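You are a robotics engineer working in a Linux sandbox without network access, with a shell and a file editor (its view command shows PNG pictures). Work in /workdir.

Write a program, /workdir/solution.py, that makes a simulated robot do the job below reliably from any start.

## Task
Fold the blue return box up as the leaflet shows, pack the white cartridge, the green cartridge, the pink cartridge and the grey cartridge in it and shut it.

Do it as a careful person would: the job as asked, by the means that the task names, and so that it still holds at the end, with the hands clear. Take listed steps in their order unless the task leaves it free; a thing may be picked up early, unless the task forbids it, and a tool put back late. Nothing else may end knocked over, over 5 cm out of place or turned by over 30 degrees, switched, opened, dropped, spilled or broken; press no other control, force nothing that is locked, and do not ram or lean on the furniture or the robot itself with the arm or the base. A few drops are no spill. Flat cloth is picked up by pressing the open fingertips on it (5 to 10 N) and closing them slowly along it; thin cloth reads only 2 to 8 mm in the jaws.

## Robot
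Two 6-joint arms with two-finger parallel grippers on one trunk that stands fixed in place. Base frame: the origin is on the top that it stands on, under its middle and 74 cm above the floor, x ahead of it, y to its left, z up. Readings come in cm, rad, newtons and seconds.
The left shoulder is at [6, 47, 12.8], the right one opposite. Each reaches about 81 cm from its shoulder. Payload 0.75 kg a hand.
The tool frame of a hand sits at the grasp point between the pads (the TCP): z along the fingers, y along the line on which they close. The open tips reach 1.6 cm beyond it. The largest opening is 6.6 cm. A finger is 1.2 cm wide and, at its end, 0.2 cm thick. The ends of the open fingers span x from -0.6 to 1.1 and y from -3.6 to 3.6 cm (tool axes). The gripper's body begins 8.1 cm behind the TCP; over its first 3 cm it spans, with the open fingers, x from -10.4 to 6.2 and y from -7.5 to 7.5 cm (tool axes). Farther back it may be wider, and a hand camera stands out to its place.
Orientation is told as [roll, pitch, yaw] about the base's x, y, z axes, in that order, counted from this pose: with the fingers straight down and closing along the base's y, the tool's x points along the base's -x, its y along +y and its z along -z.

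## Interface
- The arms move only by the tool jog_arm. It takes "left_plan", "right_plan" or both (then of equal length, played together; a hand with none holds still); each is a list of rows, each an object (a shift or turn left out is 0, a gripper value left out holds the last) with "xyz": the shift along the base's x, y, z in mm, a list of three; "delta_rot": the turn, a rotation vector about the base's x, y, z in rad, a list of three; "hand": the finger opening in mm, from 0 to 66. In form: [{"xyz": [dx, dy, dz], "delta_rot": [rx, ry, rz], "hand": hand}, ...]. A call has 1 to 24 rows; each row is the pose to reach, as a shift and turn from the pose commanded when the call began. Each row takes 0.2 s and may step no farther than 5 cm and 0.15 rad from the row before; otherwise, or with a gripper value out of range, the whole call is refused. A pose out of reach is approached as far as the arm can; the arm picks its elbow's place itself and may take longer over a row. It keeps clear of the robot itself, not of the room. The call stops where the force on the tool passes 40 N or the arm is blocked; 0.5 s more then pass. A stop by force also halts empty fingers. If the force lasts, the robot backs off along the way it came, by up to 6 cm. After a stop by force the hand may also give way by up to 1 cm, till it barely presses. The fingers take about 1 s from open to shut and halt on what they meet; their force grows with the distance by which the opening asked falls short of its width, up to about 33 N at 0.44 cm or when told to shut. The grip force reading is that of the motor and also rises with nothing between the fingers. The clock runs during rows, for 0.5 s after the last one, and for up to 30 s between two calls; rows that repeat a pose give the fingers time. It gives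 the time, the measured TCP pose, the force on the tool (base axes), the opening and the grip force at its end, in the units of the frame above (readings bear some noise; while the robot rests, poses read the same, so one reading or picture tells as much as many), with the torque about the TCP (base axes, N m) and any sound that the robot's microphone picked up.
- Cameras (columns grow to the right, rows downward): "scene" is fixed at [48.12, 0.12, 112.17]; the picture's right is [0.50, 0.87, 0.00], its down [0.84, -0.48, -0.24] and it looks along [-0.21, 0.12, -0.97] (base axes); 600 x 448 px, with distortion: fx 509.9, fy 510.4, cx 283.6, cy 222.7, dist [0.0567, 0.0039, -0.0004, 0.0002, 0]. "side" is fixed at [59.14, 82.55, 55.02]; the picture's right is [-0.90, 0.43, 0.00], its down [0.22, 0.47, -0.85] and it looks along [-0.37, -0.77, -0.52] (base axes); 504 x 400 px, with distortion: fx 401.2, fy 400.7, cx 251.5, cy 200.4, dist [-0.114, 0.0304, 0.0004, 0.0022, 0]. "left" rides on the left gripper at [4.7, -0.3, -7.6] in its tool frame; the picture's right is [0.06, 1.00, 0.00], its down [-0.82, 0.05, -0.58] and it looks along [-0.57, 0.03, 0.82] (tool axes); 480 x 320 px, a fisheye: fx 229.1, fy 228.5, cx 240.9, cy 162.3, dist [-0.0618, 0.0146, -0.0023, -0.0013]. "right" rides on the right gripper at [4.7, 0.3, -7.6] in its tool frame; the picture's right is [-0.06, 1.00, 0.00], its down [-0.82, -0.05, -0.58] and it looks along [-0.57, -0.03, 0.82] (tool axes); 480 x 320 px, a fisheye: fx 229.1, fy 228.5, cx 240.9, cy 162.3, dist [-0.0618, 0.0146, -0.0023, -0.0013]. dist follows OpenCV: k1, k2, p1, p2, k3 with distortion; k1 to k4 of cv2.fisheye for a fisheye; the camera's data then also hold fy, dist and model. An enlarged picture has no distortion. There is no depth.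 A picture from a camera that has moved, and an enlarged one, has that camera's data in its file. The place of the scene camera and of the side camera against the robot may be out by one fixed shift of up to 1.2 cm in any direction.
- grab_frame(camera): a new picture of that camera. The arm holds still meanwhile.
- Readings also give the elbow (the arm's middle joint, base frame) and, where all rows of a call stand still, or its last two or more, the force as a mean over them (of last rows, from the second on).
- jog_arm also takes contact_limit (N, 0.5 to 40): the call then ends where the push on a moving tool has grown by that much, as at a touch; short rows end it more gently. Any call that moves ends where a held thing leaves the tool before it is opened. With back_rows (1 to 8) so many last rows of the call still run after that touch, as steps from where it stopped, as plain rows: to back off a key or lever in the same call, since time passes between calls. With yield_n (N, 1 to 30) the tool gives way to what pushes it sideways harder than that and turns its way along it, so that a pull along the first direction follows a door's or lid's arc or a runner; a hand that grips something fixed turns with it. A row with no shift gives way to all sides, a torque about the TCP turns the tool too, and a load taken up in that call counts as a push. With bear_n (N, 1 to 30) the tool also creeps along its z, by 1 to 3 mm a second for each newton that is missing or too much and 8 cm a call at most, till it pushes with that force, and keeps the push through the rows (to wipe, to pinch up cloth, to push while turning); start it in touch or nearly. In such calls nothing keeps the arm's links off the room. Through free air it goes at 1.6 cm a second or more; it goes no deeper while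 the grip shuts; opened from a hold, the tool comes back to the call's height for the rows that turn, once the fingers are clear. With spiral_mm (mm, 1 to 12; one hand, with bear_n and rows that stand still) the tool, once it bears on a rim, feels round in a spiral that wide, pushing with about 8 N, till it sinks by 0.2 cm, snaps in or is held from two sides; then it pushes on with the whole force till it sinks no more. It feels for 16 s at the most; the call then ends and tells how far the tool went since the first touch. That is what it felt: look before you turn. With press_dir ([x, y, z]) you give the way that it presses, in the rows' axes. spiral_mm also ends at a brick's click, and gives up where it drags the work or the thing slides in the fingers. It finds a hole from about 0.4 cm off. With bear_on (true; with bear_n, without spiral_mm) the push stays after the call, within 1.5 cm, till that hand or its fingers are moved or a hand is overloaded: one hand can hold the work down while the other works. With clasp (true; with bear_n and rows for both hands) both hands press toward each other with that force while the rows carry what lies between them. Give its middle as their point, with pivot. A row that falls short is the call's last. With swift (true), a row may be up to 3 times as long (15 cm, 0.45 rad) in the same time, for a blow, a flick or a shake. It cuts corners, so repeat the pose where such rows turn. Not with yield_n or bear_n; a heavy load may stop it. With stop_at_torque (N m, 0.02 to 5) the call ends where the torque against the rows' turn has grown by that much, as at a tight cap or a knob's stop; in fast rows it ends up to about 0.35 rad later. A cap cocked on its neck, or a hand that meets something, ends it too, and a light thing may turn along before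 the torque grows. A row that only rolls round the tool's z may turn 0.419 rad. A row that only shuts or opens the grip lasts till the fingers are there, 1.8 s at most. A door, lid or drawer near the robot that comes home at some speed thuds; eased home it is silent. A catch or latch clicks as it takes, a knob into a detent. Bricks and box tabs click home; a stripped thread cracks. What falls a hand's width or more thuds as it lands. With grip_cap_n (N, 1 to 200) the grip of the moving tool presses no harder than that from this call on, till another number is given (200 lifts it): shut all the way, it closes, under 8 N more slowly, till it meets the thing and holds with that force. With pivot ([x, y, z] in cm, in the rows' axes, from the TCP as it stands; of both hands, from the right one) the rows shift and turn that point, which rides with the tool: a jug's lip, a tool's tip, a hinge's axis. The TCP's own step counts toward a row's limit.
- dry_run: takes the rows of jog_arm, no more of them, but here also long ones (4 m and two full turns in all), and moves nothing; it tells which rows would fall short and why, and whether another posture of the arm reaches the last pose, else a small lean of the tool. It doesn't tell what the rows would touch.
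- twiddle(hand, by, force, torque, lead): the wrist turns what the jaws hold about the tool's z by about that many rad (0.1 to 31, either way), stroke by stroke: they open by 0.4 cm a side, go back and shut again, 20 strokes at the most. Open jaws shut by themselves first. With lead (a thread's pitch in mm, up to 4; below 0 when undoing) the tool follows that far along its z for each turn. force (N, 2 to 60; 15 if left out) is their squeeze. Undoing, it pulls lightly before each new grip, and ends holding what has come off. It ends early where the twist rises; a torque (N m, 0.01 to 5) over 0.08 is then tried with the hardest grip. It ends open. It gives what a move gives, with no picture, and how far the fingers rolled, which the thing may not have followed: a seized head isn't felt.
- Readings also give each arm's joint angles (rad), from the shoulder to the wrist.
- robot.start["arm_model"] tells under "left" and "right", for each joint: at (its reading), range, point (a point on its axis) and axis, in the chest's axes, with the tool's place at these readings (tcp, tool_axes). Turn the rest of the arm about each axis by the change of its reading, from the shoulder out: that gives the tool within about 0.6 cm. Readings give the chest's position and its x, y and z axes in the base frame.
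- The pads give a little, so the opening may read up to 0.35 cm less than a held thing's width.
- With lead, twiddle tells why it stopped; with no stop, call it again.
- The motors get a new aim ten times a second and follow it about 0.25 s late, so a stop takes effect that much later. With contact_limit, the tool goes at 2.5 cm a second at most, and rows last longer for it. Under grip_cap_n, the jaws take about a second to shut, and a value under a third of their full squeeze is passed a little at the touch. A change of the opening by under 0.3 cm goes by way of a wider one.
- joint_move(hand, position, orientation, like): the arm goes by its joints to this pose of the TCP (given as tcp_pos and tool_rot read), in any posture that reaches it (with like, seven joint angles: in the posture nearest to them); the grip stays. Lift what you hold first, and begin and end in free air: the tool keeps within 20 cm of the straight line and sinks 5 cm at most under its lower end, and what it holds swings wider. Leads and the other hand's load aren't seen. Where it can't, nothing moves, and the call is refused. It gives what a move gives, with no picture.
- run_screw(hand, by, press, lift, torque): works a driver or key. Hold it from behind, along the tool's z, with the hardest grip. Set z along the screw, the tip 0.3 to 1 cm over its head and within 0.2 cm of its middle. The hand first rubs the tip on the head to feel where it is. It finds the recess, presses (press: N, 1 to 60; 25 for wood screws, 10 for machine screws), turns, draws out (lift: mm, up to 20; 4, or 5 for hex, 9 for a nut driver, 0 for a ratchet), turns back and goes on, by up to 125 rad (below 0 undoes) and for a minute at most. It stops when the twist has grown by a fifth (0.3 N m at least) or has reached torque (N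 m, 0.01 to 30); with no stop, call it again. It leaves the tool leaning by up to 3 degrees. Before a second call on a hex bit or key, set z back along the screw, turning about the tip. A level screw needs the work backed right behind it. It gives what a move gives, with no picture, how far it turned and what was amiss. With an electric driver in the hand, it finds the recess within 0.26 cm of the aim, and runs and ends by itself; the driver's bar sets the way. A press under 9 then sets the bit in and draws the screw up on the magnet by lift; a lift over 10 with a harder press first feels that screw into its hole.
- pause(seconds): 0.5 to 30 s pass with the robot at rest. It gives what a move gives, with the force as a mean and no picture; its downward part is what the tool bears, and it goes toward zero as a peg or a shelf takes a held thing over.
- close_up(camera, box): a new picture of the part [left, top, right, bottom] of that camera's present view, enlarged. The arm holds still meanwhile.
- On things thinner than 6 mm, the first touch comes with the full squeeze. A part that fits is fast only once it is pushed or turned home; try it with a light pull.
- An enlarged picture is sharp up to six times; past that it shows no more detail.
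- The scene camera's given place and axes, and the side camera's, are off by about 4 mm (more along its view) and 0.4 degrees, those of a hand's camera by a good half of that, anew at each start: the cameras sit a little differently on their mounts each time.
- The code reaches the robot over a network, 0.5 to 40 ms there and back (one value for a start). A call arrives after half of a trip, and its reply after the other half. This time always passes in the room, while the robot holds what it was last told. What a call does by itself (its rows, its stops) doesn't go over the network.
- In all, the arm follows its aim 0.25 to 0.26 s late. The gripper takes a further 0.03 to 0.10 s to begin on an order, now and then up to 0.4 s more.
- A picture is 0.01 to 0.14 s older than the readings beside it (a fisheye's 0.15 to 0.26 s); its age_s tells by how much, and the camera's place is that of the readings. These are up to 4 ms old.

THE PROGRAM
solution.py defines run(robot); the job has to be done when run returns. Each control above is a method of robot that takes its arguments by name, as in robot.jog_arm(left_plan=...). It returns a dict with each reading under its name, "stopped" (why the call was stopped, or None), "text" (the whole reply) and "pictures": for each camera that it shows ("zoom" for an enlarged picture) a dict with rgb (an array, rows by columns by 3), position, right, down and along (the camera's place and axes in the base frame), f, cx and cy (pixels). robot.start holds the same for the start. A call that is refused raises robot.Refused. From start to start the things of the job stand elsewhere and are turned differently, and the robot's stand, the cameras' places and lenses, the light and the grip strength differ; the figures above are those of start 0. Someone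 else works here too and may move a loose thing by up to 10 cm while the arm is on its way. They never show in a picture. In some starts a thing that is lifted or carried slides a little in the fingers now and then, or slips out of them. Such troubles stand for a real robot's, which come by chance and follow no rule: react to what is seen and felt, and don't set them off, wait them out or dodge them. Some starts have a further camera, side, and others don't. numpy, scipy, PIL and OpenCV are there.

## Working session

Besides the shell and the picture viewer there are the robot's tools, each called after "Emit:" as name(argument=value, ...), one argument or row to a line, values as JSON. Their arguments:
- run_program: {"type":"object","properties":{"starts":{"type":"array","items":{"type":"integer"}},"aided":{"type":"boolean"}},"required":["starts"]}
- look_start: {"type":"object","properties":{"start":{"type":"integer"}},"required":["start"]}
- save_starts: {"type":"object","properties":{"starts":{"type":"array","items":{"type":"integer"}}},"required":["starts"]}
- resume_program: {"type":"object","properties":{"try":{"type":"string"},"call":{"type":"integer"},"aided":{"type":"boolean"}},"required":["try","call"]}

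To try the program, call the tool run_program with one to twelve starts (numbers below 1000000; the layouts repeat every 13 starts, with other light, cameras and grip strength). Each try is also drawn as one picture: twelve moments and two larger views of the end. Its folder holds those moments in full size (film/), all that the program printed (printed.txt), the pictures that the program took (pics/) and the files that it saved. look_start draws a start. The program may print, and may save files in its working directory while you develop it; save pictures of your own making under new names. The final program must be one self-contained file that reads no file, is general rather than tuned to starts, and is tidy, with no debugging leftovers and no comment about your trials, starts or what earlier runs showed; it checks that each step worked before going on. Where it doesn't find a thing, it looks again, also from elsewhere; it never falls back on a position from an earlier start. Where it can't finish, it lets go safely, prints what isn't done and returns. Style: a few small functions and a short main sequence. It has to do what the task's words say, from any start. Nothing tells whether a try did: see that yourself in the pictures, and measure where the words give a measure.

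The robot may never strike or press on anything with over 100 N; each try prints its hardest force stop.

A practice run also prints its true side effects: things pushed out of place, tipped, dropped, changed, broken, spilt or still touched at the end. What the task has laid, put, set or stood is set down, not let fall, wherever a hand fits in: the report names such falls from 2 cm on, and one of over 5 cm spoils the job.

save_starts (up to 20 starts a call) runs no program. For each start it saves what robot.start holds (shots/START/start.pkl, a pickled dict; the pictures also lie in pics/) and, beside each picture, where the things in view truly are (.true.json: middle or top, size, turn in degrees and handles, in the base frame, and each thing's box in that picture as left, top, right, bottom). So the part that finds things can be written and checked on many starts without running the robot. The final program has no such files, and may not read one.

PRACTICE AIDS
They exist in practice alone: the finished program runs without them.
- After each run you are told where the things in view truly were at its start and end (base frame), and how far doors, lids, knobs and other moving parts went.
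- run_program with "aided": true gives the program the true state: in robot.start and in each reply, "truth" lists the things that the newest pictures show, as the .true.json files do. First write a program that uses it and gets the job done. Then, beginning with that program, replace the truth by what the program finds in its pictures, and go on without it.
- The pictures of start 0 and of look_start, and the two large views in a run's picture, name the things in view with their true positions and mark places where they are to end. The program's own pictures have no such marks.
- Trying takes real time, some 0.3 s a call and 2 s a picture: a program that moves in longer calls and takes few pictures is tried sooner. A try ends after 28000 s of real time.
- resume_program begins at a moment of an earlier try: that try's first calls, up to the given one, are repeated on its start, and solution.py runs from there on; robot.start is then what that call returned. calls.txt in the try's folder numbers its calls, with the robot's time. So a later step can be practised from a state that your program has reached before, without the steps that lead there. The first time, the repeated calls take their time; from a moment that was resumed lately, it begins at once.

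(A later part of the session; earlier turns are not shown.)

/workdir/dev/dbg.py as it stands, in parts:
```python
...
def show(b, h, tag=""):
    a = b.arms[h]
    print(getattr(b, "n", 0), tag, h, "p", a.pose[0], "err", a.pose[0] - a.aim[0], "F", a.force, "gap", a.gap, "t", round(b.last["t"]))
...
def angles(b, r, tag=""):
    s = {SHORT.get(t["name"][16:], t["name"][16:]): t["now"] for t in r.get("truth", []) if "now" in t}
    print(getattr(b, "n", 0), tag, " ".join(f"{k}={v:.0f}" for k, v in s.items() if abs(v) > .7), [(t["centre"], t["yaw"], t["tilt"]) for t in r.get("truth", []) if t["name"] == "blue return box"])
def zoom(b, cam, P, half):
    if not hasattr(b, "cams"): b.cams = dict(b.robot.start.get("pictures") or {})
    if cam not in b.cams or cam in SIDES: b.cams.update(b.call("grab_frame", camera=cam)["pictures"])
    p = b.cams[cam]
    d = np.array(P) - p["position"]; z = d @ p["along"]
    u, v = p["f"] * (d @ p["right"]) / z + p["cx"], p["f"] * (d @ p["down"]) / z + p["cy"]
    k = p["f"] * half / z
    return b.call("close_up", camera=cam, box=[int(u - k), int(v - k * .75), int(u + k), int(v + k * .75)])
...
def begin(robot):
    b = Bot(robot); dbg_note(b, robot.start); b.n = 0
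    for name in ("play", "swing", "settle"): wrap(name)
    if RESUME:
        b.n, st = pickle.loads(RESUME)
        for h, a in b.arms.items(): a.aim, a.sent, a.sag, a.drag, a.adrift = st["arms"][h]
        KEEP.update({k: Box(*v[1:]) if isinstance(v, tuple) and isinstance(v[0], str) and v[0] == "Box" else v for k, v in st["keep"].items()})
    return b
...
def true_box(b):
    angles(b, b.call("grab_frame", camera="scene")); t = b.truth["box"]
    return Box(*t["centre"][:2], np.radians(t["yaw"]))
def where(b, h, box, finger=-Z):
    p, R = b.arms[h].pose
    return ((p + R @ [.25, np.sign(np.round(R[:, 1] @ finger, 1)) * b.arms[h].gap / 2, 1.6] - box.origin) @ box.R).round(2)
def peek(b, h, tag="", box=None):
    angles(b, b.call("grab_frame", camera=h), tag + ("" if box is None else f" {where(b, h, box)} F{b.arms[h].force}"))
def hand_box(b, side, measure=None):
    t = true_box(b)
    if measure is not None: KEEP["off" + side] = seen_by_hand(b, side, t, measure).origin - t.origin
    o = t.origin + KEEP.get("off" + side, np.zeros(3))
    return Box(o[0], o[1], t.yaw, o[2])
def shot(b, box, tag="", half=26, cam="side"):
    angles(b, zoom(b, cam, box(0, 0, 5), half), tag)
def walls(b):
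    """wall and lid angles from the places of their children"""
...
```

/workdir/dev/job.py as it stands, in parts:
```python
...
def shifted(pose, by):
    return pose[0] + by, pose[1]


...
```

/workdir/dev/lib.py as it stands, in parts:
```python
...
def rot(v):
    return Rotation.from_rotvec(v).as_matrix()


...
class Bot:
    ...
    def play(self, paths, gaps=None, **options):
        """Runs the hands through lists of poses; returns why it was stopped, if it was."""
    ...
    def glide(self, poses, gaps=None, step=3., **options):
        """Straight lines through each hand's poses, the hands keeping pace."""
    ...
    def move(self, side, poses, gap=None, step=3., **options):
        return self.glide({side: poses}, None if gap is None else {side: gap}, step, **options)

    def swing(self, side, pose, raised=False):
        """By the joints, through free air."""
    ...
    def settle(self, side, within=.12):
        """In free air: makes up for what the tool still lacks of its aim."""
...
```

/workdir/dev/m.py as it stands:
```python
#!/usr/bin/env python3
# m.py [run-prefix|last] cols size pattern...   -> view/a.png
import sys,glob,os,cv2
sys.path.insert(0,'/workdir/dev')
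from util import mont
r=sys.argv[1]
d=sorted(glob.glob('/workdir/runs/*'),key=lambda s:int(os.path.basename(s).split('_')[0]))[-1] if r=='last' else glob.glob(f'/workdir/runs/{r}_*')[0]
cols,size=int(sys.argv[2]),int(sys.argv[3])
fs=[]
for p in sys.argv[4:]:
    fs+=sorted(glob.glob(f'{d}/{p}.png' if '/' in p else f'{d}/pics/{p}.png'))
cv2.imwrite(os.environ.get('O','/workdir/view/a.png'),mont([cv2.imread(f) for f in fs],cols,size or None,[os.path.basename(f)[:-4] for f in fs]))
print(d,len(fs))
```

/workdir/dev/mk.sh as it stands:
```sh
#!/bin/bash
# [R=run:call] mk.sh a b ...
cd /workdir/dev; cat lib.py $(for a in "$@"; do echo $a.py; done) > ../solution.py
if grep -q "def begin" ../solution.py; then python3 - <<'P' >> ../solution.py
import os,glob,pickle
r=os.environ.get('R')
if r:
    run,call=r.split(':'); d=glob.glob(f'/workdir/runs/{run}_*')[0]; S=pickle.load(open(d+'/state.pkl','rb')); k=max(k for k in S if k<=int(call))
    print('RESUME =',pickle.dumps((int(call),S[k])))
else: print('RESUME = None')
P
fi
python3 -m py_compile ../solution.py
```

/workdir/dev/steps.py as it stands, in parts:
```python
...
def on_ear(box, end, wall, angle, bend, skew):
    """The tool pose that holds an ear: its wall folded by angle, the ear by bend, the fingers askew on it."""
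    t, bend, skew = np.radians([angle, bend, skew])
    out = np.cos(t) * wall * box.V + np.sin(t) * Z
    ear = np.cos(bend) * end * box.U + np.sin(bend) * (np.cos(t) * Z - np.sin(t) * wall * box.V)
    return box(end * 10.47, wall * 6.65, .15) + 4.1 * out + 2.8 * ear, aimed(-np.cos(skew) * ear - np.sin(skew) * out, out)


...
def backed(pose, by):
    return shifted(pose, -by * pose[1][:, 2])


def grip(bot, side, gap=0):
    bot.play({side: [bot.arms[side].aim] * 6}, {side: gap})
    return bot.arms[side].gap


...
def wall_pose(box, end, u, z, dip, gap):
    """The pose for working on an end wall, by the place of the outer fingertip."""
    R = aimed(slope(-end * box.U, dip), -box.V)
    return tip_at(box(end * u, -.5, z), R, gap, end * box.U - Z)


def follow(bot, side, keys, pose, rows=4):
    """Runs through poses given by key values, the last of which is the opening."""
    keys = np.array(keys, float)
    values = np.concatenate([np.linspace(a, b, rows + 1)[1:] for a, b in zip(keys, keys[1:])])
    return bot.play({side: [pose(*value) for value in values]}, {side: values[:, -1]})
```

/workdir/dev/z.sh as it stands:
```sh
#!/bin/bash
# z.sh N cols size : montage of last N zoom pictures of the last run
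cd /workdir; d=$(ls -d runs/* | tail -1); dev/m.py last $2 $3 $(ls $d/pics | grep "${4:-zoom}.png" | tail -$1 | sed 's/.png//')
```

Emit:
resume_program(
  try="runs/034_start0",
  call=132,
  aided=true,
)

```text
start 0: the program ran to its end; ended at 199 s after 30 calls; force stops 1, the hardest at 40 N; side effects: filter box left back ear is still touched; filter box right side is still touched; filter box right inner is still touched; picture: runs/035_start0/film.png
truly, at the start (base frame, cm): blue return box middle [26.3, -10.1, 0.2], turned 69.0 degrees; white cartridge middle [33.4, 44.7, 1.5], turned 168.0 degrees; blue return box inside top [26.0, -9.9, 0.3], turned 69.0 degrees; green cartridge middle [31.7, 38.2, 1.5], turned 162.0 degrees; pink cartridge middle [30.0, 31.8, 1.5], turned 168.0 degrees; grey cartridge middle [28.3, 25.3, 1.5], turned 162.0 degrees; blue return box left front ear middle [30.5, -26.1, 0.2], turned to -0.0 degrees (shut 90.0, open 0.0); small filter tray middle [30.8, 35.0, 0.6], turned 165.0 degrees; blue return box left inner wall middle [18.9, -29.6, 0.2], turned to 0.0 degrees (shut 90.0, open 0.0); blue return box left wall top middle [20.1, -26.4, 0.2], turned to 0.0 degrees (shut 90.0, open 0.0); blue return box left outer wall middle [21.3, -23.2, 0.2], turned to 0.0 degrees (shut 90.0, open 0.0); blue return box front wall middle [35.5, -13.6, 0.2], turned to 0.0 degrees (shut 90.0, open 0.0); blue return box left back ear middle [12.5, -19.2, 0.2], turned to 0.0 degrees (shut 90.0, open 0.0); blue return box right inner wall middle [33.8, 9.5, 0.2], turned to 0.0 degrees (shut 90.0, open 0.0)
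truly, at the end (base frame, cm): blue return box middle [24.6, 0.8, 0.2], turned 97.0 degrees; white cartridge middle [33.4, 44.7, 1.5], turned 168.0 degrees; blue return box inside top [24.2, 0.8, 0.3], turned 97.0 degrees; green cartridge middle [31.7, 38.2, 1.5], turned 162.0 degrees; pink cartridge middle [30.0, 31.8, 1.5], turned 168.0 degrees; grey cartridge middle [28.3, 25.3, 1.5], turned 162.0 degrees; blue return box left back ear middle [20.7, -13.0, 3.1], turned to 20.8 degrees (shut 90.0, open 0.0); blue return box right wall top middle [23.2, 12.9, 6.7], turned to 14.3 degrees (shut 90.0, open 0.0); blue return box right outer wall middle [23.2, 12.3, 3.2], turned to 77.4 degrees (shut 90.0, open 0.0); blue return box right front ear middle [28.1, 12.1, 4.0], turned to 84.8 degrees (shut 90.0, open 0.0); blue return box right inner wall middle [23.3, 11.7, 9.8], turned to 22.1 degrees (shut 90.0, open 0.0); blue return box right back ear middle [19.8, 10.9, 3.1], turned to 89.3 degrees (shut 90.0, open 0.0); blue return box left outer wall middle [26.2, -13.1, 0.2], turned to 0.7 degrees (shut 90.0, open 0.0); blue return box left lid wing middle [19.8, -11.9, 13.1], turned to 0.4 degrees (shut 90.0, open 0.0); blue return box left wall top middle [26.6, -16.5, 0.2], turned to 0.6 degrees (shut 90.0, open 0.0); blue return box right lid wing middle [16.9, 12.1, 13.1], turned to -1.9 degrees (shut 90.0, open 0.0)
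truly, parts that move: blue return box left front ear turns from 90 (shut) to 0 (open) degrees: -0 at the start, -18.5 to 1.3 on the way, -5.4 at the end; blue return box left inner wall turns from 90 (shut) to 0 (open) degrees: 0 at the start, 0 to 3.3 on the way, 0.1 at the end; blue return box left wall top turns from 90 (shut) to 0 (open) degrees: 0 at the start, -0.4 to 2 on the way, 0.6 at the end; blue return box left outer wall turns from 90 (shut) to 0 (open) degrees: 0 at the start, -7.1 to 1.6 on the way, 0.7 at the end; blue return box front wall turns from 90 (shut) to 0 (open) degrees: 0 at the start, 0 to 93.4 on the way, 80.7 at the end; blue return box left back ear turns from 90 (shut) to 0 (open) degrees: 0 at the start, -9.4 to 22 on the way, 20.8 at the end; blue return box right inner wall turns from 90 (shut) to 0 (open) degrees: 0 at the start, -0.2 to 38.2 on the way, 22.1 at the end; blue return box right wall top turns from 90 (shut) to 0 (open) degrees: 0 at the start, -0.5 to 24.6 on the way, 14.3 at the end
133  i+=14 t+=15 fe+=72 o+=34 fe-=-5 be+=65 [([27.0, 0.6, 0.2], 89.0, 0)]
139 before be-=-1 i+=14 t+=15 fe+=72 o+=34 be+=65 [([27.0, 0.6, 0.2], 89.0, 0)]
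0.22
142 grip be-=-2 i+=14 t+=15 B=60 fe+=72 o+=34 [([25.4, 1.5, 0.2], 93.0, 0)]
145 WALLS be-=16@106 o-=1 left lid wing=0@89 i+=14 B=90@89 fe+=70@121 fe-=-5@74 t+=15 [24.0, 1.8, 0.3] 99.0 1
146  be-=16 o-=1 i+=14 B=90 fe+=70 fe-=-5 t+=15 [([24.0, 1.8, 0.3], 99.0, 1)]
150 off be-=17 i+=14 o-=1 t+=15 o+=18 B=90 fe-=-5 [([24.0, 1.7, 0.3], 100.0, 1)]
152 15 be-=18 t+=15 i+=14 o+=33 fe+=71 be+=83 o-=1 right lid wing=1 [([24.1, 1.5, 0.2], 99.0, 0)]
154 11.5 be-=18 t+=4 o+=66 fe+=81 i+=6 be+=89 o-=1 right lid wing=1 [([24.2, 1.4, 0.2], 99.0, 0)]
156 55 be-=21 o+=48 t+=21 fe+=72 be+=88 i+=24 o-=2 right lid wing=2 [([24.6, 1.1, 0.4], 96.0, 2)]
STOP 157 stopped in row 3 (left hand): the force on the tool passed its limit at 40 N (the readings are from after the stop); the commanded pose is now the measured one
158 75 be-=22 o+=50 t+=20 fe+=73 i+=27 be+=88 [([24.7, 0.7, 0.2], 96.0, 0)]
STOP 159 stopped in row 4 (left hand): the held thing left the tool; the commanded pose is now the measured one
160 90 be-=21 t+=14 o+=77 fe+=85 i+=22 be+=89 right lid wing=-2 [([24.6, 0.8, 0.2], 97.0, 0)]
162 WALLS be-=21@110 t+=14 o+=77 fe+=85@115 i+=22 be+=89@137 left lid wing=0@91 right lid wing=-2@92 [24.6, 0.8, 0.2] 97.0 0
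162  left p [23.86 11.88  5.3 ] err [0. 0. 0.] F [ 0.8 -1.1  2.3] gap 2.21 t 198
```

```bash
cd /workdir/dev; ./z.sh 6 3 520
```

```text
/workdir/runs/035_start0 6
```

View /workdir/view/a.png

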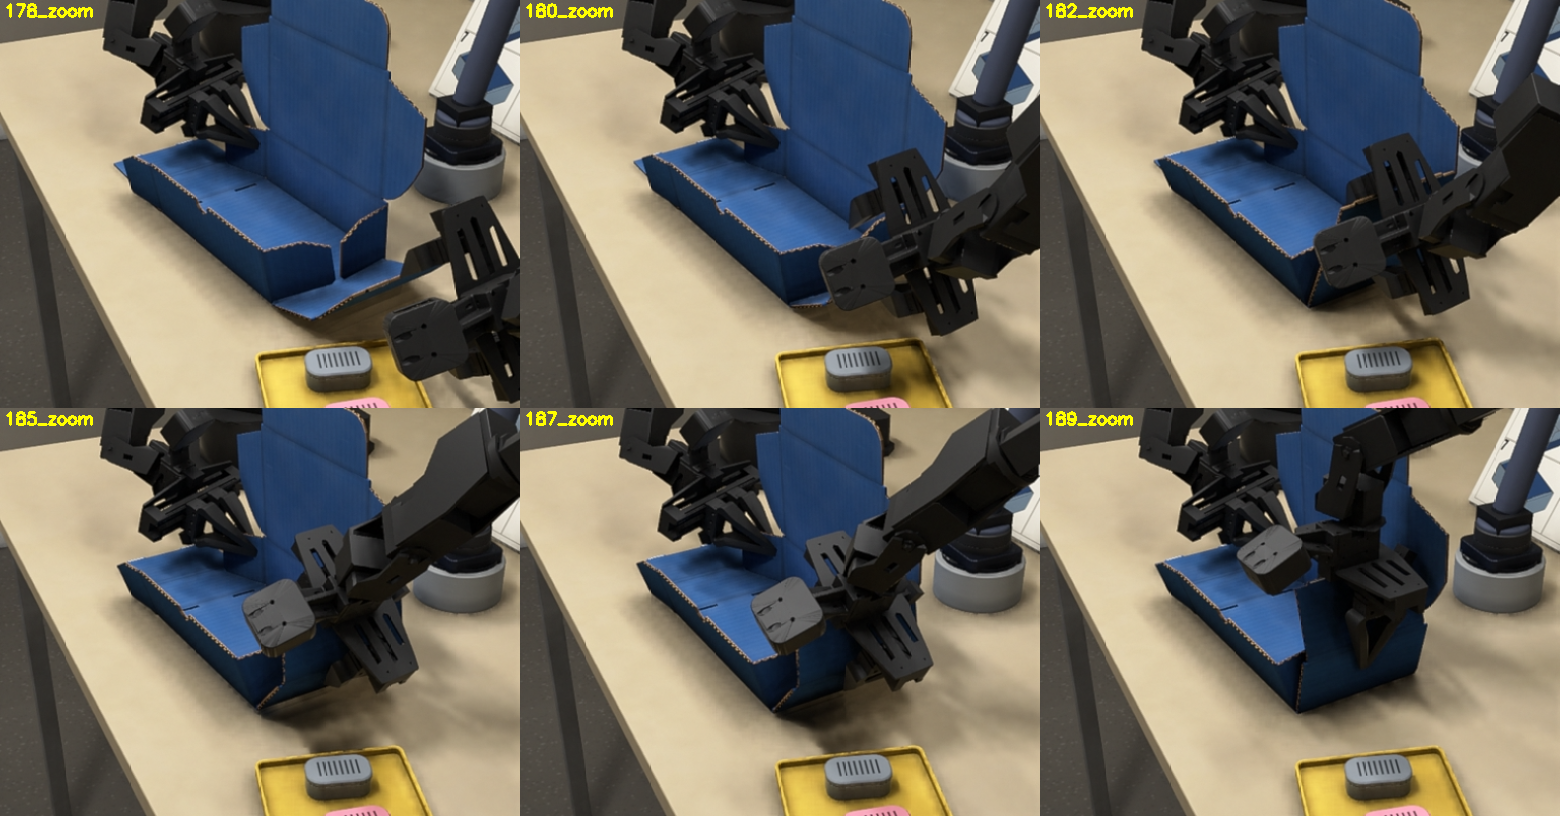

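```bash
cd /workdir/dev; cat > e26.py <<'E'
def hold_back(b):
    box = hand_box(b, Rt); arm = b.arms[Rt]
    G = on_ear(box, -1, 1, 64, 0, 28)
    b.swing(Rt, shifted(backed(G, 6), 5 * Z), True)
    b.move(Rt, [backed(G, 5.5)], gap=5); b.settle(Rt); peek(b, Rt, "before")
    b.move(Rt, [G], step=1); print(grip(b, Rt)); peek(b, Rt, "grip")
    b.play({Rt: [on_ear(box, -1, 1, t, 0, 28) for t in range(64, 93, 4)]}); walls(b)
def run(robot):
    b = bot = begin(robot); arm = b.arms[L]
    box = true_box(b); p, R = b.arms[Rt].aim; Q = rot(Z * (np.pi / 2 - box.yaw))
    b.glide({Rt: [(np.array([31, 3, .3]) + Q @ (p - box.origin), Q @ R)], L: [shifted(b.arms[L].aim, 6 * Y + 4 * X)]}, step=1); walls(b)
    grip(b, Rt, 4); b.move(Rt, [shifted(b.arms[Rt].aim, 8 * Z), shifted(b.arms[Rt].aim, 10 * Z - 20 * Y)]); walls(b)
    hold_back(b)
    box = hand_box(b, L); U, V = box.U, box.V
    W = lambda *a: wall_pose(box, 1, *a)
    b.move(L, [W(27, 8, 35, 5.5), W(26, 3.5, 35, 5.5)], gap=5.5); b.settle(L); shot(b, box, "off")
    follow(b, L, [(26, 3.5, 35, 5.5), (20, 3.5, 35, 5.5), (15, 3.5, 35, 5.5)], W); shot(b, box, "15")
    follow(b, L, [(15, 3.5, 35, 5.5), (11.5, 3.7, 35, 5.5)], W); shot(b, box, "11.5")
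    follow(b, L, [(11.5, 3.7, 35, 5.5), (11.4, 3.7, 55, 4.6)], W); shot(b, box, "55")
    follow(b, L, [(11.4, 3.7, 55, 4.6), (11.3, 3.3, 75, 3.2)], W); shot(b, box, "75")
    follow(b, L, [(11.3, 3.3, 75, 3.2), (11.2, 2.5, 90, 2.2)], W); shot(b, box, "90"); walls(b); show(b, L)
E
R=034:128 ./mk.sh model job steps dbg e26
```

```text
(no output)
```

Emit:
resume_program(
  try="runs/034_start0",
  call=128,
  aided=true,
)

```text
start 0: the program ran to its end; ended at 199 s after 37 calls; force stops 0; side effects: filter box left back ear is still touched; filter box right side is still touched; filter box right roll is still touched; filter box right inner is still touched; picture: runs/036_start0/film.png
truly, at the start (base frame, cm): blue return box middle [26.3, -10.1, 0.2], turned 69.0 degrees; white cartridge middle [33.4, 44.7, 1.5], turned 168.0 degrees; blue return box inside top [26.0, -9.9, 0.3], turned 69.0 degrees; green cartridge middle [31.7, 38.2, 1.5], turned 162.0 degrees; pink cartridge middle [30.0, 31.8, 1.5], turned 168.0 degrees; grey cartridge middle [28.3, 25.3, 1.5], turned 162.0 degrees; blue return box left front ear middle [30.5, -26.1, 0.2], turned to -0.0 degrees (shut 90.0, open 0.0); small filter tray middle [30.8, 35.0, 0.6], turned 165.0 degrees; blue return box left inner wall middle [18.9, -29.6, 0.2], turned to 0.0 degrees (shut 90.0, open 0.0); blue return box left wall top middle [20.1, -26.4, 0.2], turned to 0.0 degrees (shut 90.0, open 0.0); blue return box left outer wall middle [21.3, -23.2, 0.2], turned to 0.0 degrees (shut 90.0, open 0.0); blue return box front wall middle [35.5, -13.6, 0.2], turned to 0.0 degrees (shut 90.0, open 0.0); blue return box left back ear middle [12.5, -19.2, 0.2], turned to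 0.0 degrees (shut 90.0, open 0.0); blue return box right inner wall middle [33.8, 9.5, 0.2], turned to 0.0 degrees (shut 90.0, open 0.0)
truly, at the end (base frame, cm): blue return box middle [30.2, 3.1, 0.2], turned 88.0 degrees; white cartridge middle [33.4, 44.7, 1.5], turned 168.0 degrees; blue return box inside top [29.8, 3.1, 0.3], turned 88.0 degrees; green cartridge middle [31.7, 38.2, 1.5], turned 162.0 degrees; pink cartridge middle [30.0, 31.8, 1.5], turned 168.0 degrees; grey cartridge middle [28.3, 25.3, 1.5], turned 162.0 degrees; blue return box right outer wall middle [30.6, 14.6, 3.3], turned to 79.1 degrees (shut 90.0, open 0.0); blue return box left back ear middle [23.3, -10.1, 3.2], turned to 4.6 degrees (shut 90.0, open 0.0); blue return box right wall top middle [30.7, 15.2, 6.7], turned to 6.1 degrees (shut 90.0, open 0.0); blue return box right back ear middle [27.0, 13.8, 3.1], turned to 89.2 degrees (shut 90.0, open 0.0); blue return box right front ear middle [35.3, 13.7, 3.9], turned to 85.6 degrees (shut 90.0, open 0.0); blue return box right inner wall middle [30.6, 13.4, 9.5], turned to 41.2 degrees (shut 90.0, open 0.0); blue return box left lid wing middle [23.4, -8.7, 13.1], turned to 0.4 degrees (shut 90.0, open 0.0); blue return box left outer wall middle [29.7, -10.9, 0.2], turned to 0.8 degrees (shut 90.0, open 0.0); blue return box left wall top middle [29.5, -14.3, 0.2], turned to 0.1 degrees (shut 90.0, open 0.0); blue return box right lid wing middle [24.2, 15.4, 13.1], turned to -1.5 degrees (shut 90.0, open 0.0)
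truly, parts that move: blue return box left front ear turns from 90 (shut) to 0 (open) degrees: -0 at the start, -18.5 to 1.3 on the way, -5.4 at the end; blue return box left inner wall turns from 90 (shut) to 0 (open) degrees: 0 at the start, 0 to 3.3 on the way, 0.1 at the end; blue return box left wall top turns from 90 (shut) to 0 (open) degrees: 0 at the start, -0.4 to 2 on the way, 0.1 at the end; blue return box left outer wall turns from 90 (shut) to 0 (open) degrees: 0 at the start, -7.1 to 1.2 on the way, 0.8 at the end; blue return box front wall turns from 90 (shut) to 0 (open) degrees: 0 at the start, 0 to 93.4 on the way, 80.7 at the end; blue return box left back ear turns from 90 (shut) to 0 (open) degrees: 0 at the start, -9.4 to 5.4 on the way, 4.6 at the end; blue return box right inner wall turns from 90 (shut) to 0 (open) degrees: 0 at the start, -0.2 to 41.2 on the way, 41.2 at the end; blue return box right wall top turns from 90 (shut) to 0 (open) degrees: 0 at the start, -0.5 to 24.6 on the way, 6.1 at the end
129  F=92 i+=14 fe-=-5 t+=15 o-=1 o+=34 fe+=88 B=61 be+=65 [([27.0, 0.6, 0.2], 89.0, 0)]
132 WALLS F=92@93 fe-=-5@87 i+=14 t+=15 fe+=88@137 B=61@61 o+=34 [31.1, 3.3, 0.2] 89.0 0
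136 WALLS i+=14 t+=15 fe-=-5@75 o+=34 fe+=72@124 be+=65@102 [31.1, 3.3, 0.2] 89.0 0
137  i+=14 t+=15 fe-=-5 o+=34 fe+=72 be+=65 [([31.1, 3.3, 0.2], 89.0, 0)]
143 before be-=-1 i+=14 t+=15 o+=34 fe+=72 [([31.1, 3.3, 0.2], 89.0, 0)]
0.22
146 grip i+=14 B=61 t+=15 [([30.1, 3.8, 0.2], 90.0, 0)]
149 WALLS be-=2@91 left lid wing=0@89 i+=14 B=89@89 fe-=-5@76 t+=15 lid=-0@89 [29.7, 3.5, 0.2] 90.0 0
150  be-=2 i+=14 B=89 fe-=-5 t+=15 [([29.7, 3.5, 0.2], 90.0, 0)]
153 off be-=3 i+=14 t+=15 B=89 o+=17 [([29.7, 3.5, 0.2], 90.0, 0)]
155 15 be-=5 t+=16 i+=14 o+=31 fe+=70 be+=80 right lid wing=1 [([29.9, 3.4, 0.2], 89.0, 0)]
157 11.5 t+=4 be-=5 o+=66 i+=6 fe+=81 be+=89 right lid wing=1 [([30.1, 3.2, 0.2], 87.0, 0)]
STOP 158 stopped in row 4 (left hand): the held thing left the tool; the commanded pose is now the measured one
159 55 be-=5 o+=62 t+=16 be+=89 fe+=79 i+=21 [([30.2, 3.2, 0.2], 87.0, 0)]
161 75 o+=67 be-=5 t+=14 be+=89 fe+=81 i+=36 o-=1 right lid wing=-2 [([30.2, 3.2, 0.4], 88.0, 1)]
163 90 o+=79 be-=5 t+=6 be+=89 fe+=86 i+=41 o-=1 right lid wing=-2 [([30.2, 3.1, 0.2], 88.0, 0)]
165 WALLS o+=79 be-=5@94 t+=6 be+=89@136 fe+=86@117 i+=41 left lid wing=0@91 right lid wing=-2@91 [30.2, 3.1, 0.2] 88.0 0
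165  left p [30.8  13.6   4.69] err [0.15 0.08 0.89] F [-6.7 13.2 11.9] gap 2.77 t 199
```

```bash
cd /workdir/dev; ./z.sh 6 3 520
```

```text
/workdir/runs/036_start0 6
```

View /workdir/view/a.png

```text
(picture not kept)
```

```bash
cd /workdir/dev
cat > e27.py <<'E'
def run(robot):
    b = bot = begin(robot); arm = b.arms[L]
    box = hand_box(b, L); U, V = box.U, box.V
    W = lambda *a: wall_pose(box, 1, *a)
    b.move(L, [W(27, 8, 35, 1), W(25, 3.8, 35, 1)], gap=1); b.settle(L); shot(b, box, "off")
    follow(b, L, [(25, 3.8, 35, 1), (20, 3.8, 35, 1.2), (17.9, 3.8, 35, 4.3)], W); shot(b, box, "18")
    follow(b, L, [(17.9, 3.8, 35, 4.3), (14, 3.9, 35, 5.5), (11.5, 3.7, 35, 5.5)], W); shot(b, box, "11.5")
    follow(b, L, [(11.5, 3.7, 35, 5.5), (11.4, 3.7, 55, 4.6)], W); shot(b, box, "55")
    follow(b, L, [(11.4, 3.7, 55, 4.6), (11.3, 3.3, 75, 3.2)], W); shot(b, box, "75")
    follow(b, L, [(11.3, 3.3, 75, 3.2), (11.2, 2.5, 90, 2.2)], W); shot(b, box, "90"); walls(b); show(b, L)
E
R=036:149 ./mk.sh model job steps dbg e27
```

```text
(no output)
```

Emit:
resume_program(
  try="runs/036_start0",
  call=149,
  aided=true,
)

```text
start 0: the program ran to its end; ended at 202 s after 19 calls; force stops 1, the hardest at 40 N; side effects: filter box left back ear is still touched; filter box right side is still touched; filter box right inner is still touched; picture: runs/037_start0/film.png
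truly, at the start (base frame, cm): blue return box middle [26.3, -10.1, 0.2], turned 69.0 degrees; white cartridge middle [33.4, 44.7, 1.5], turned 168.0 degrees; blue return box inside top [26.0, -9.9, 0.3], turned 69.0 degrees; green cartridge middle [31.7, 38.2, 1.5], turned 162.0 degrees; pink cartridge middle [30.0, 31.8, 1.5], turned 168.0 degrees; grey cartridge middle [28.3, 25.3, 1.5], turned 162.0 degrees; blue return box left front ear middle [30.5, -26.1, 0.2], turned to -0.0 degrees (shut 90.0, open 0.0); small filter tray middle [30.8, 35.0, 0.6], turned 165.0 degrees; blue return box left inner wall middle [18.9, -29.6, 0.2], turned to 0.0 degrees (shut 90.0, open 0.0); blue return box left wall top middle [20.1, -26.4, 0.2], turned to 0.0 degrees (shut 90.0, open 0.0); blue return box left outer wall middle [21.3, -23.2, 0.2], turned to 0.0 degrees (shut 90.0, open 0.0); blue return box front wall middle [35.5, -13.6, 0.2], turned to 0.0 degrees (shut 90.0, open 0.0); blue return box left back ear middle [12.5, -19.2, 0.2], turned to 0.0 degrees (shut 90.0, open 0.0); blue return box right inner wall middle [33.8, 9.5, 0.2], turned to 0.0 degrees (shut 90.0, open 0.0)
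truly, at the end (base frame, cm): blue return box middle [30.1, 3.3, 0.2], turned 88.0 degrees; white cartridge middle [33.4, 44.7, 1.5], turned 168.0 degrees; blue return box inside top [29.7, 3.3, 0.3], turned 88.0 degrees; green cartridge middle [31.7, 38.2, 1.5], turned 162.0 degrees; pink cartridge middle [30.0, 31.8, 1.5], turned 168.0 degrees; grey cartridge middle [28.3, 25.3, 1.5], turned 162.0 degrees; blue return box right wall top middle [30.5, 14.0, 6.8], turned to 16.8 degrees (shut 90.0, open 0.0); blue return box left back ear middle [23.2, -10.0, 3.2], turned to 4.8 degrees (shut 90.0, open 0.0); blue return box right inner wall middle [30.4, 11.3, 5.5], turned to 105.0 degrees (shut 90.0, open 0.0); blue return box right outer wall middle [30.5, 14.1, 3.3], turned to 89.7 degrees (shut 90.0, open 0.0); blue return box right front ear middle [35.0, 13.6, 3.9], turned to 89.9 degrees (shut 90.0, open 0.0); blue return box right back ear middle [26.9, 13.9, 3.1], turned to 89.6 degrees (shut 90.0, open 0.0); blue return box left lid wing middle [23.2, -8.5, 13.1], turned to 0.4 degrees (shut 90.0, open 0.0); blue return box left outer wall middle [29.5, -10.7, 0.2], turned to 0.1 degrees (shut 90.0, open 0.0); blue return box left wall top middle [29.4, -14.2, 0.2], turned to -0.1 degrees (shut 90.0, open 0.0); blue return box right lid wing middle [24.1, 15.5, 13.1], turned to 0.0 degrees (shut 90.0, open 0.0)
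truly, parts that move: blue return box left front ear turns from 90 (shut) to 0 (open) degrees: -0 at the start, -5.4 to -0 on the way, -5.4 at the end; blue return box left inner wall turns from 90 (shut) to 0 (open) degrees: 0 at the start, 0 to 0.1 on the way, 0.1 at the end; blue return box left wall top turns from 90 (shut) to 0 (open) degrees: 0 at the start, -0.1 to 0 on the way, -0.1 at the end; blue return box left outer wall turns from 90 (shut) to 0 (open) degrees: 0 at the start, 0 to 0.8 on the way, 0.1 at the end; blue return box front wall turns from 90 (shut) to 0 (open) degrees: 0 at the start, 0 to 92 on the way, 80.7 at the end; blue return box left back ear turns from 90 (shut) to 0 (open) degrees: 0 at the start, -1 to 4.8 on the way, 4.8 at the end; blue return box right inner wall turns from 90 (shut) to 0 (open) degrees: 0 at the start, 0 to 105 on the way, 105 at the end; blue return box right wall top turns from 90 (shut) to 0 (open) degrees: 14.8 at the start, 14.8 to 37.7 on the way, 16.8 at the end
150  be-=2 i+=14 B=89 fe-=-5 t+=15 [([29.7, 3.5, 0.2], 90.0, 0)]
156 off be-=3 i+=14 t+=15 B=89 o+=16 [([29.7, 3.5, 0.2], 90.0, 0)]
158 18 be-=3 t+=20 i+=17 o+=51 fe+=76 be+=87 [([29.8, 3.5, 0.2], 90.0, 0)]
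160 11.5 t+=38 be-=4 o+=90 i+=29 fe+=95 be+=90 right lid wing=1 [([29.9, 3.4, 0.2], 89.0, 0)]
162 55 t+=32 be-=4 i+=72 o+=90 fe+=93 be+=90 right lid wing=1 [([29.9, 3.4, 0.2], 89.0, 0)]
164 75 t+=20 be-=4 i+=98 o+=90 fe+=92 be+=90 [([30.0, 3.3, 0.2], 88.0, 0)]
STOP 165 stopped in row 4 (left hand): the force on the tool passed its limit at 40 N (the readings are from after the stop); the commanded pose is now the measured one
166 90 t+=17 be-=5 i+=104 o+=90 fe+=90 be+=90 [([30.1, 3.3, 0.2], 88.0, 0)]
168 WALLS t+=17 be-=5@94 i+=105 o+=90 fe+=90@119 be+=90@136 left lid wing=0@91 right lid wing=0@91 [30.1, 3.3, 0.2] 88.0 0
168  left p [31.1  13.08  6.95] err [0. 0. 0.] F [ 5.1 -4.9  8. ] gap 2.92 t 202
```

```bash
cd /workdir/dev; ./z.sh 6 3 520
```

```text
/workdir/runs/037_start0 6
```

View /workdir/view/a.png

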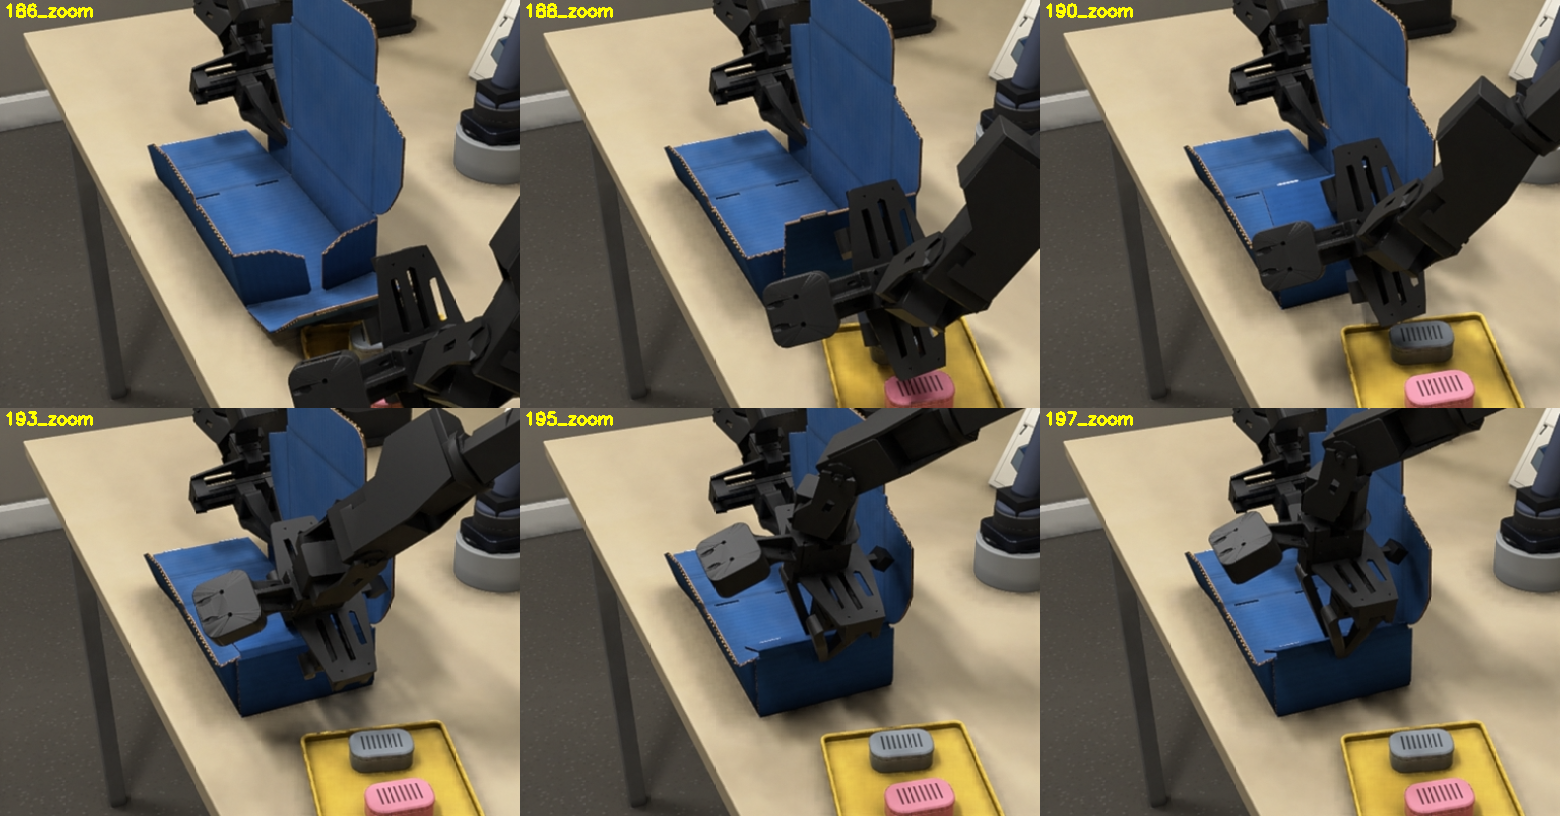

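```bash
cd /workdir/dev; cat > e28.py <<'E'
def run(robot):
    b = bot = begin(robot); arm = b.arms[L]
    box = hand_box(b, L); show(b, L); print(where(b, L, box))
    angles(b, zoom(b, "side", box(10.5, -4, 5), 7)); angles(b, zoom(b, "side", box(10.5, 4, 5), 7))
    angles(b, zoom(b, "right", box(10.5, 0, 5), 12)); angles(b, zoom(b, "left", box(10.5, -3, 6), 6))
    angles(b, zoom(b, "scene", box(10.5, 0, 5), 12))
E
R=037:164 ./mk.sh model job steps dbg e28
```

```text
(no output)
```

Emit:
resume_program(
  try="runs/037_start0",
  call=164,
  aided=true,
)

```text
start 0: the program ran to its end; ended at 201 s after 10 calls; force stops 0; side effects: filter box left back ear is still touched; filter box right side is still touched; filter box right inner is still touched; picture: runs/038_start0/film.png
truly, at the start (base frame, cm): blue return box middle [26.3, -10.1, 0.2], turned 69.0 degrees; white cartridge middle [33.4, 44.7, 1.5], turned 168.0 degrees; blue return box inside top [26.0, -9.9, 0.3], turned 69.0 degrees; green cartridge middle [31.7, 38.2, 1.5], turned 162.0 degrees; pink cartridge middle [30.0, 31.8, 1.5], turned 168.0 degrees; grey cartridge middle [28.3, 25.3, 1.5], turned 162.0 degrees; blue return box left front ear middle [30.5, -26.1, 0.2], turned to -0.0 degrees (shut 90.0, open 0.0); small filter tray middle [30.8, 35.0, 0.6], turned 165.0 degrees; blue return box left inner wall middle [18.9, -29.6, 0.2], turned to 0.0 degrees (shut 90.0, open 0.0); blue return box left wall top middle [20.1, -26.4, 0.2], turned to 0.0 degrees (shut 90.0, open 0.0); blue return box left outer wall middle [21.3, -23.2, 0.2], turned to 0.0 degrees (shut 90.0, open 0.0); blue return box front wall middle [35.5, -13.6, 0.2], turned to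 0.0 degrees (shut 90.0, open 0.0); blue return box left back ear middle [12.5, -19.2, 0.2], turned to 0.0 degrees (shut 90.0, open 0.0); blue return box right inner wall middle [33.8, 9.5, 0.2], turned to 0.0 degrees (shut 90.0, open 0.0)
truly, at the end (base frame, cm): blue return box middle [30.0, 3.3, 0.2], turned 88.0 degrees; white cartridge middle [33.4, 44.7, 1.5], turned 168.0 degrees; blue return box inside top [29.6, 3.3, 0.3], turned 88.0 degrees; green cartridge middle [31.7, 38.2, 1.5], turned 162.0 degrees; pink cartridge middle [30.0, 31.8, 1.5], turned 168.0 degrees; grey cartridge middle [28.3, 25.3, 1.5], turned 162.0 degrees; blue return box right wall top middle [30.3, 14.0, 6.8], turned to 20.2 degrees (shut 90.0, open 0.0); blue return box left back ear middle [23.2, -9.9, 3.2], turned to 4.3 degrees (shut 90.0, open 0.0); blue return box right inner wall middle [30.2, 11.1, 5.6], turned to 97.8 degrees (shut 90.0, open 0.0); blue return box right outer wall middle [30.3, 14.1, 3.3], turned to 90.4 degrees (shut 90.0, open 0.0); blue return box right front ear middle [34.9, 13.6, 3.9], turned to 91.7 degrees (shut 90.0, open 0.0); blue return box right back ear middle [26.7, 13.9, 3.1], turned to 90.0 degrees (shut 90.0, open 0.0); blue return box left lid wing middle [23.2, -8.5, 13.1], turned to 0.4 degrees (shut 90.0, open 0.0); blue return box left outer wall middle [29.6, -10.7, 0.2], turned to 0.1 degrees (shut 90.0, open 0.0); blue return box left wall top middle [29.5, -14.2, 0.2], turned to -0.1 degrees (shut 90.0, open 0.0); blue return box right lid wing middle [24.0, 15.6, 13.1], turned to 0.3 degrees (shut 90.0, open 0.0)
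truly, parts that move: blue return box left front ear turns from 90 (shut) to 0 (open) degrees: -0 at the start, -5.4 to -0 on the way, -5.4 at the end; blue return box left inner wall turns from 90 (shut) to 0 (open) degrees: 0 at the start, 0 to 0.1 on the way, 0.1 at the end; blue return box left wall top turns from 90 (shut) to 0 (open) degrees: 0 at the start, -0.1 to 0 on the way, -0.1 at the end; blue return box left outer wall turns from 90 (shut) to 0 (open) degrees: 0 at the start, 0 to 0.1 on the way, 0.1 at the end; blue return box front wall turns from 90 (shut) to 0 (open) degrees: 0 at the start, 0 to 0 on the way, 0 at the end; blue return box left back ear turns from 90 (shut) to 0 (open) degrees: 0 at the start, 0 to 4.3 on the way, 4.3 at the end; blue return box right inner wall turns from 90 (shut) to 0 (open) degrees: 0 at the start, 0 to 97.8 on the way, 97.8 at the end; blue return box left lid wing turns from 90 (shut) to 0 (open) degrees: 0.4 at the start, 0.4 to 0.4 on the way, 0.4 at the end
165  t+=20 be-=4 i+=98 o+=90 fe+=92 be+=90 [([30.0, 3.3, 0.2], 88.0, 0)]
165  left p [30.91 13.19  6.79] err [ 0.26 -0.4   1.83] F [-14.7  19.   21.9] gap 3.25 t 200
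[11.08 -0.17  5.08]
167  t+=20 be-=4 i+=98 o+=90 fe+=92 be+=90 [([30.0, 3.3, 0.2], 88.0, 0)]
168  t+=20 be-=4 i+=98 o+=90 fe+=92 be+=90 [([30.0, 3.3, 0.2], 88.0, 0)]
170  t+=20 be-=4 i+=98 o+=90 fe+=92 be+=90 [([30.0, 3.3, 0.2], 88.0, 0)]
172  t+=20 be-=4 i+=98 o+=90 fe+=92 be+=90 [([30.0, 3.3, 0.2], 88.0, 0)]
174  t+=20 be-=4 i+=98 o+=90 fe+=92 be+=90 [([30.0, 3.3, 0.2], 88.0, 0)]
```

```bash
cd /workdir/dev; ./z.sh 5 3 560
```

```text
/workdir/runs/038_start0 5
```

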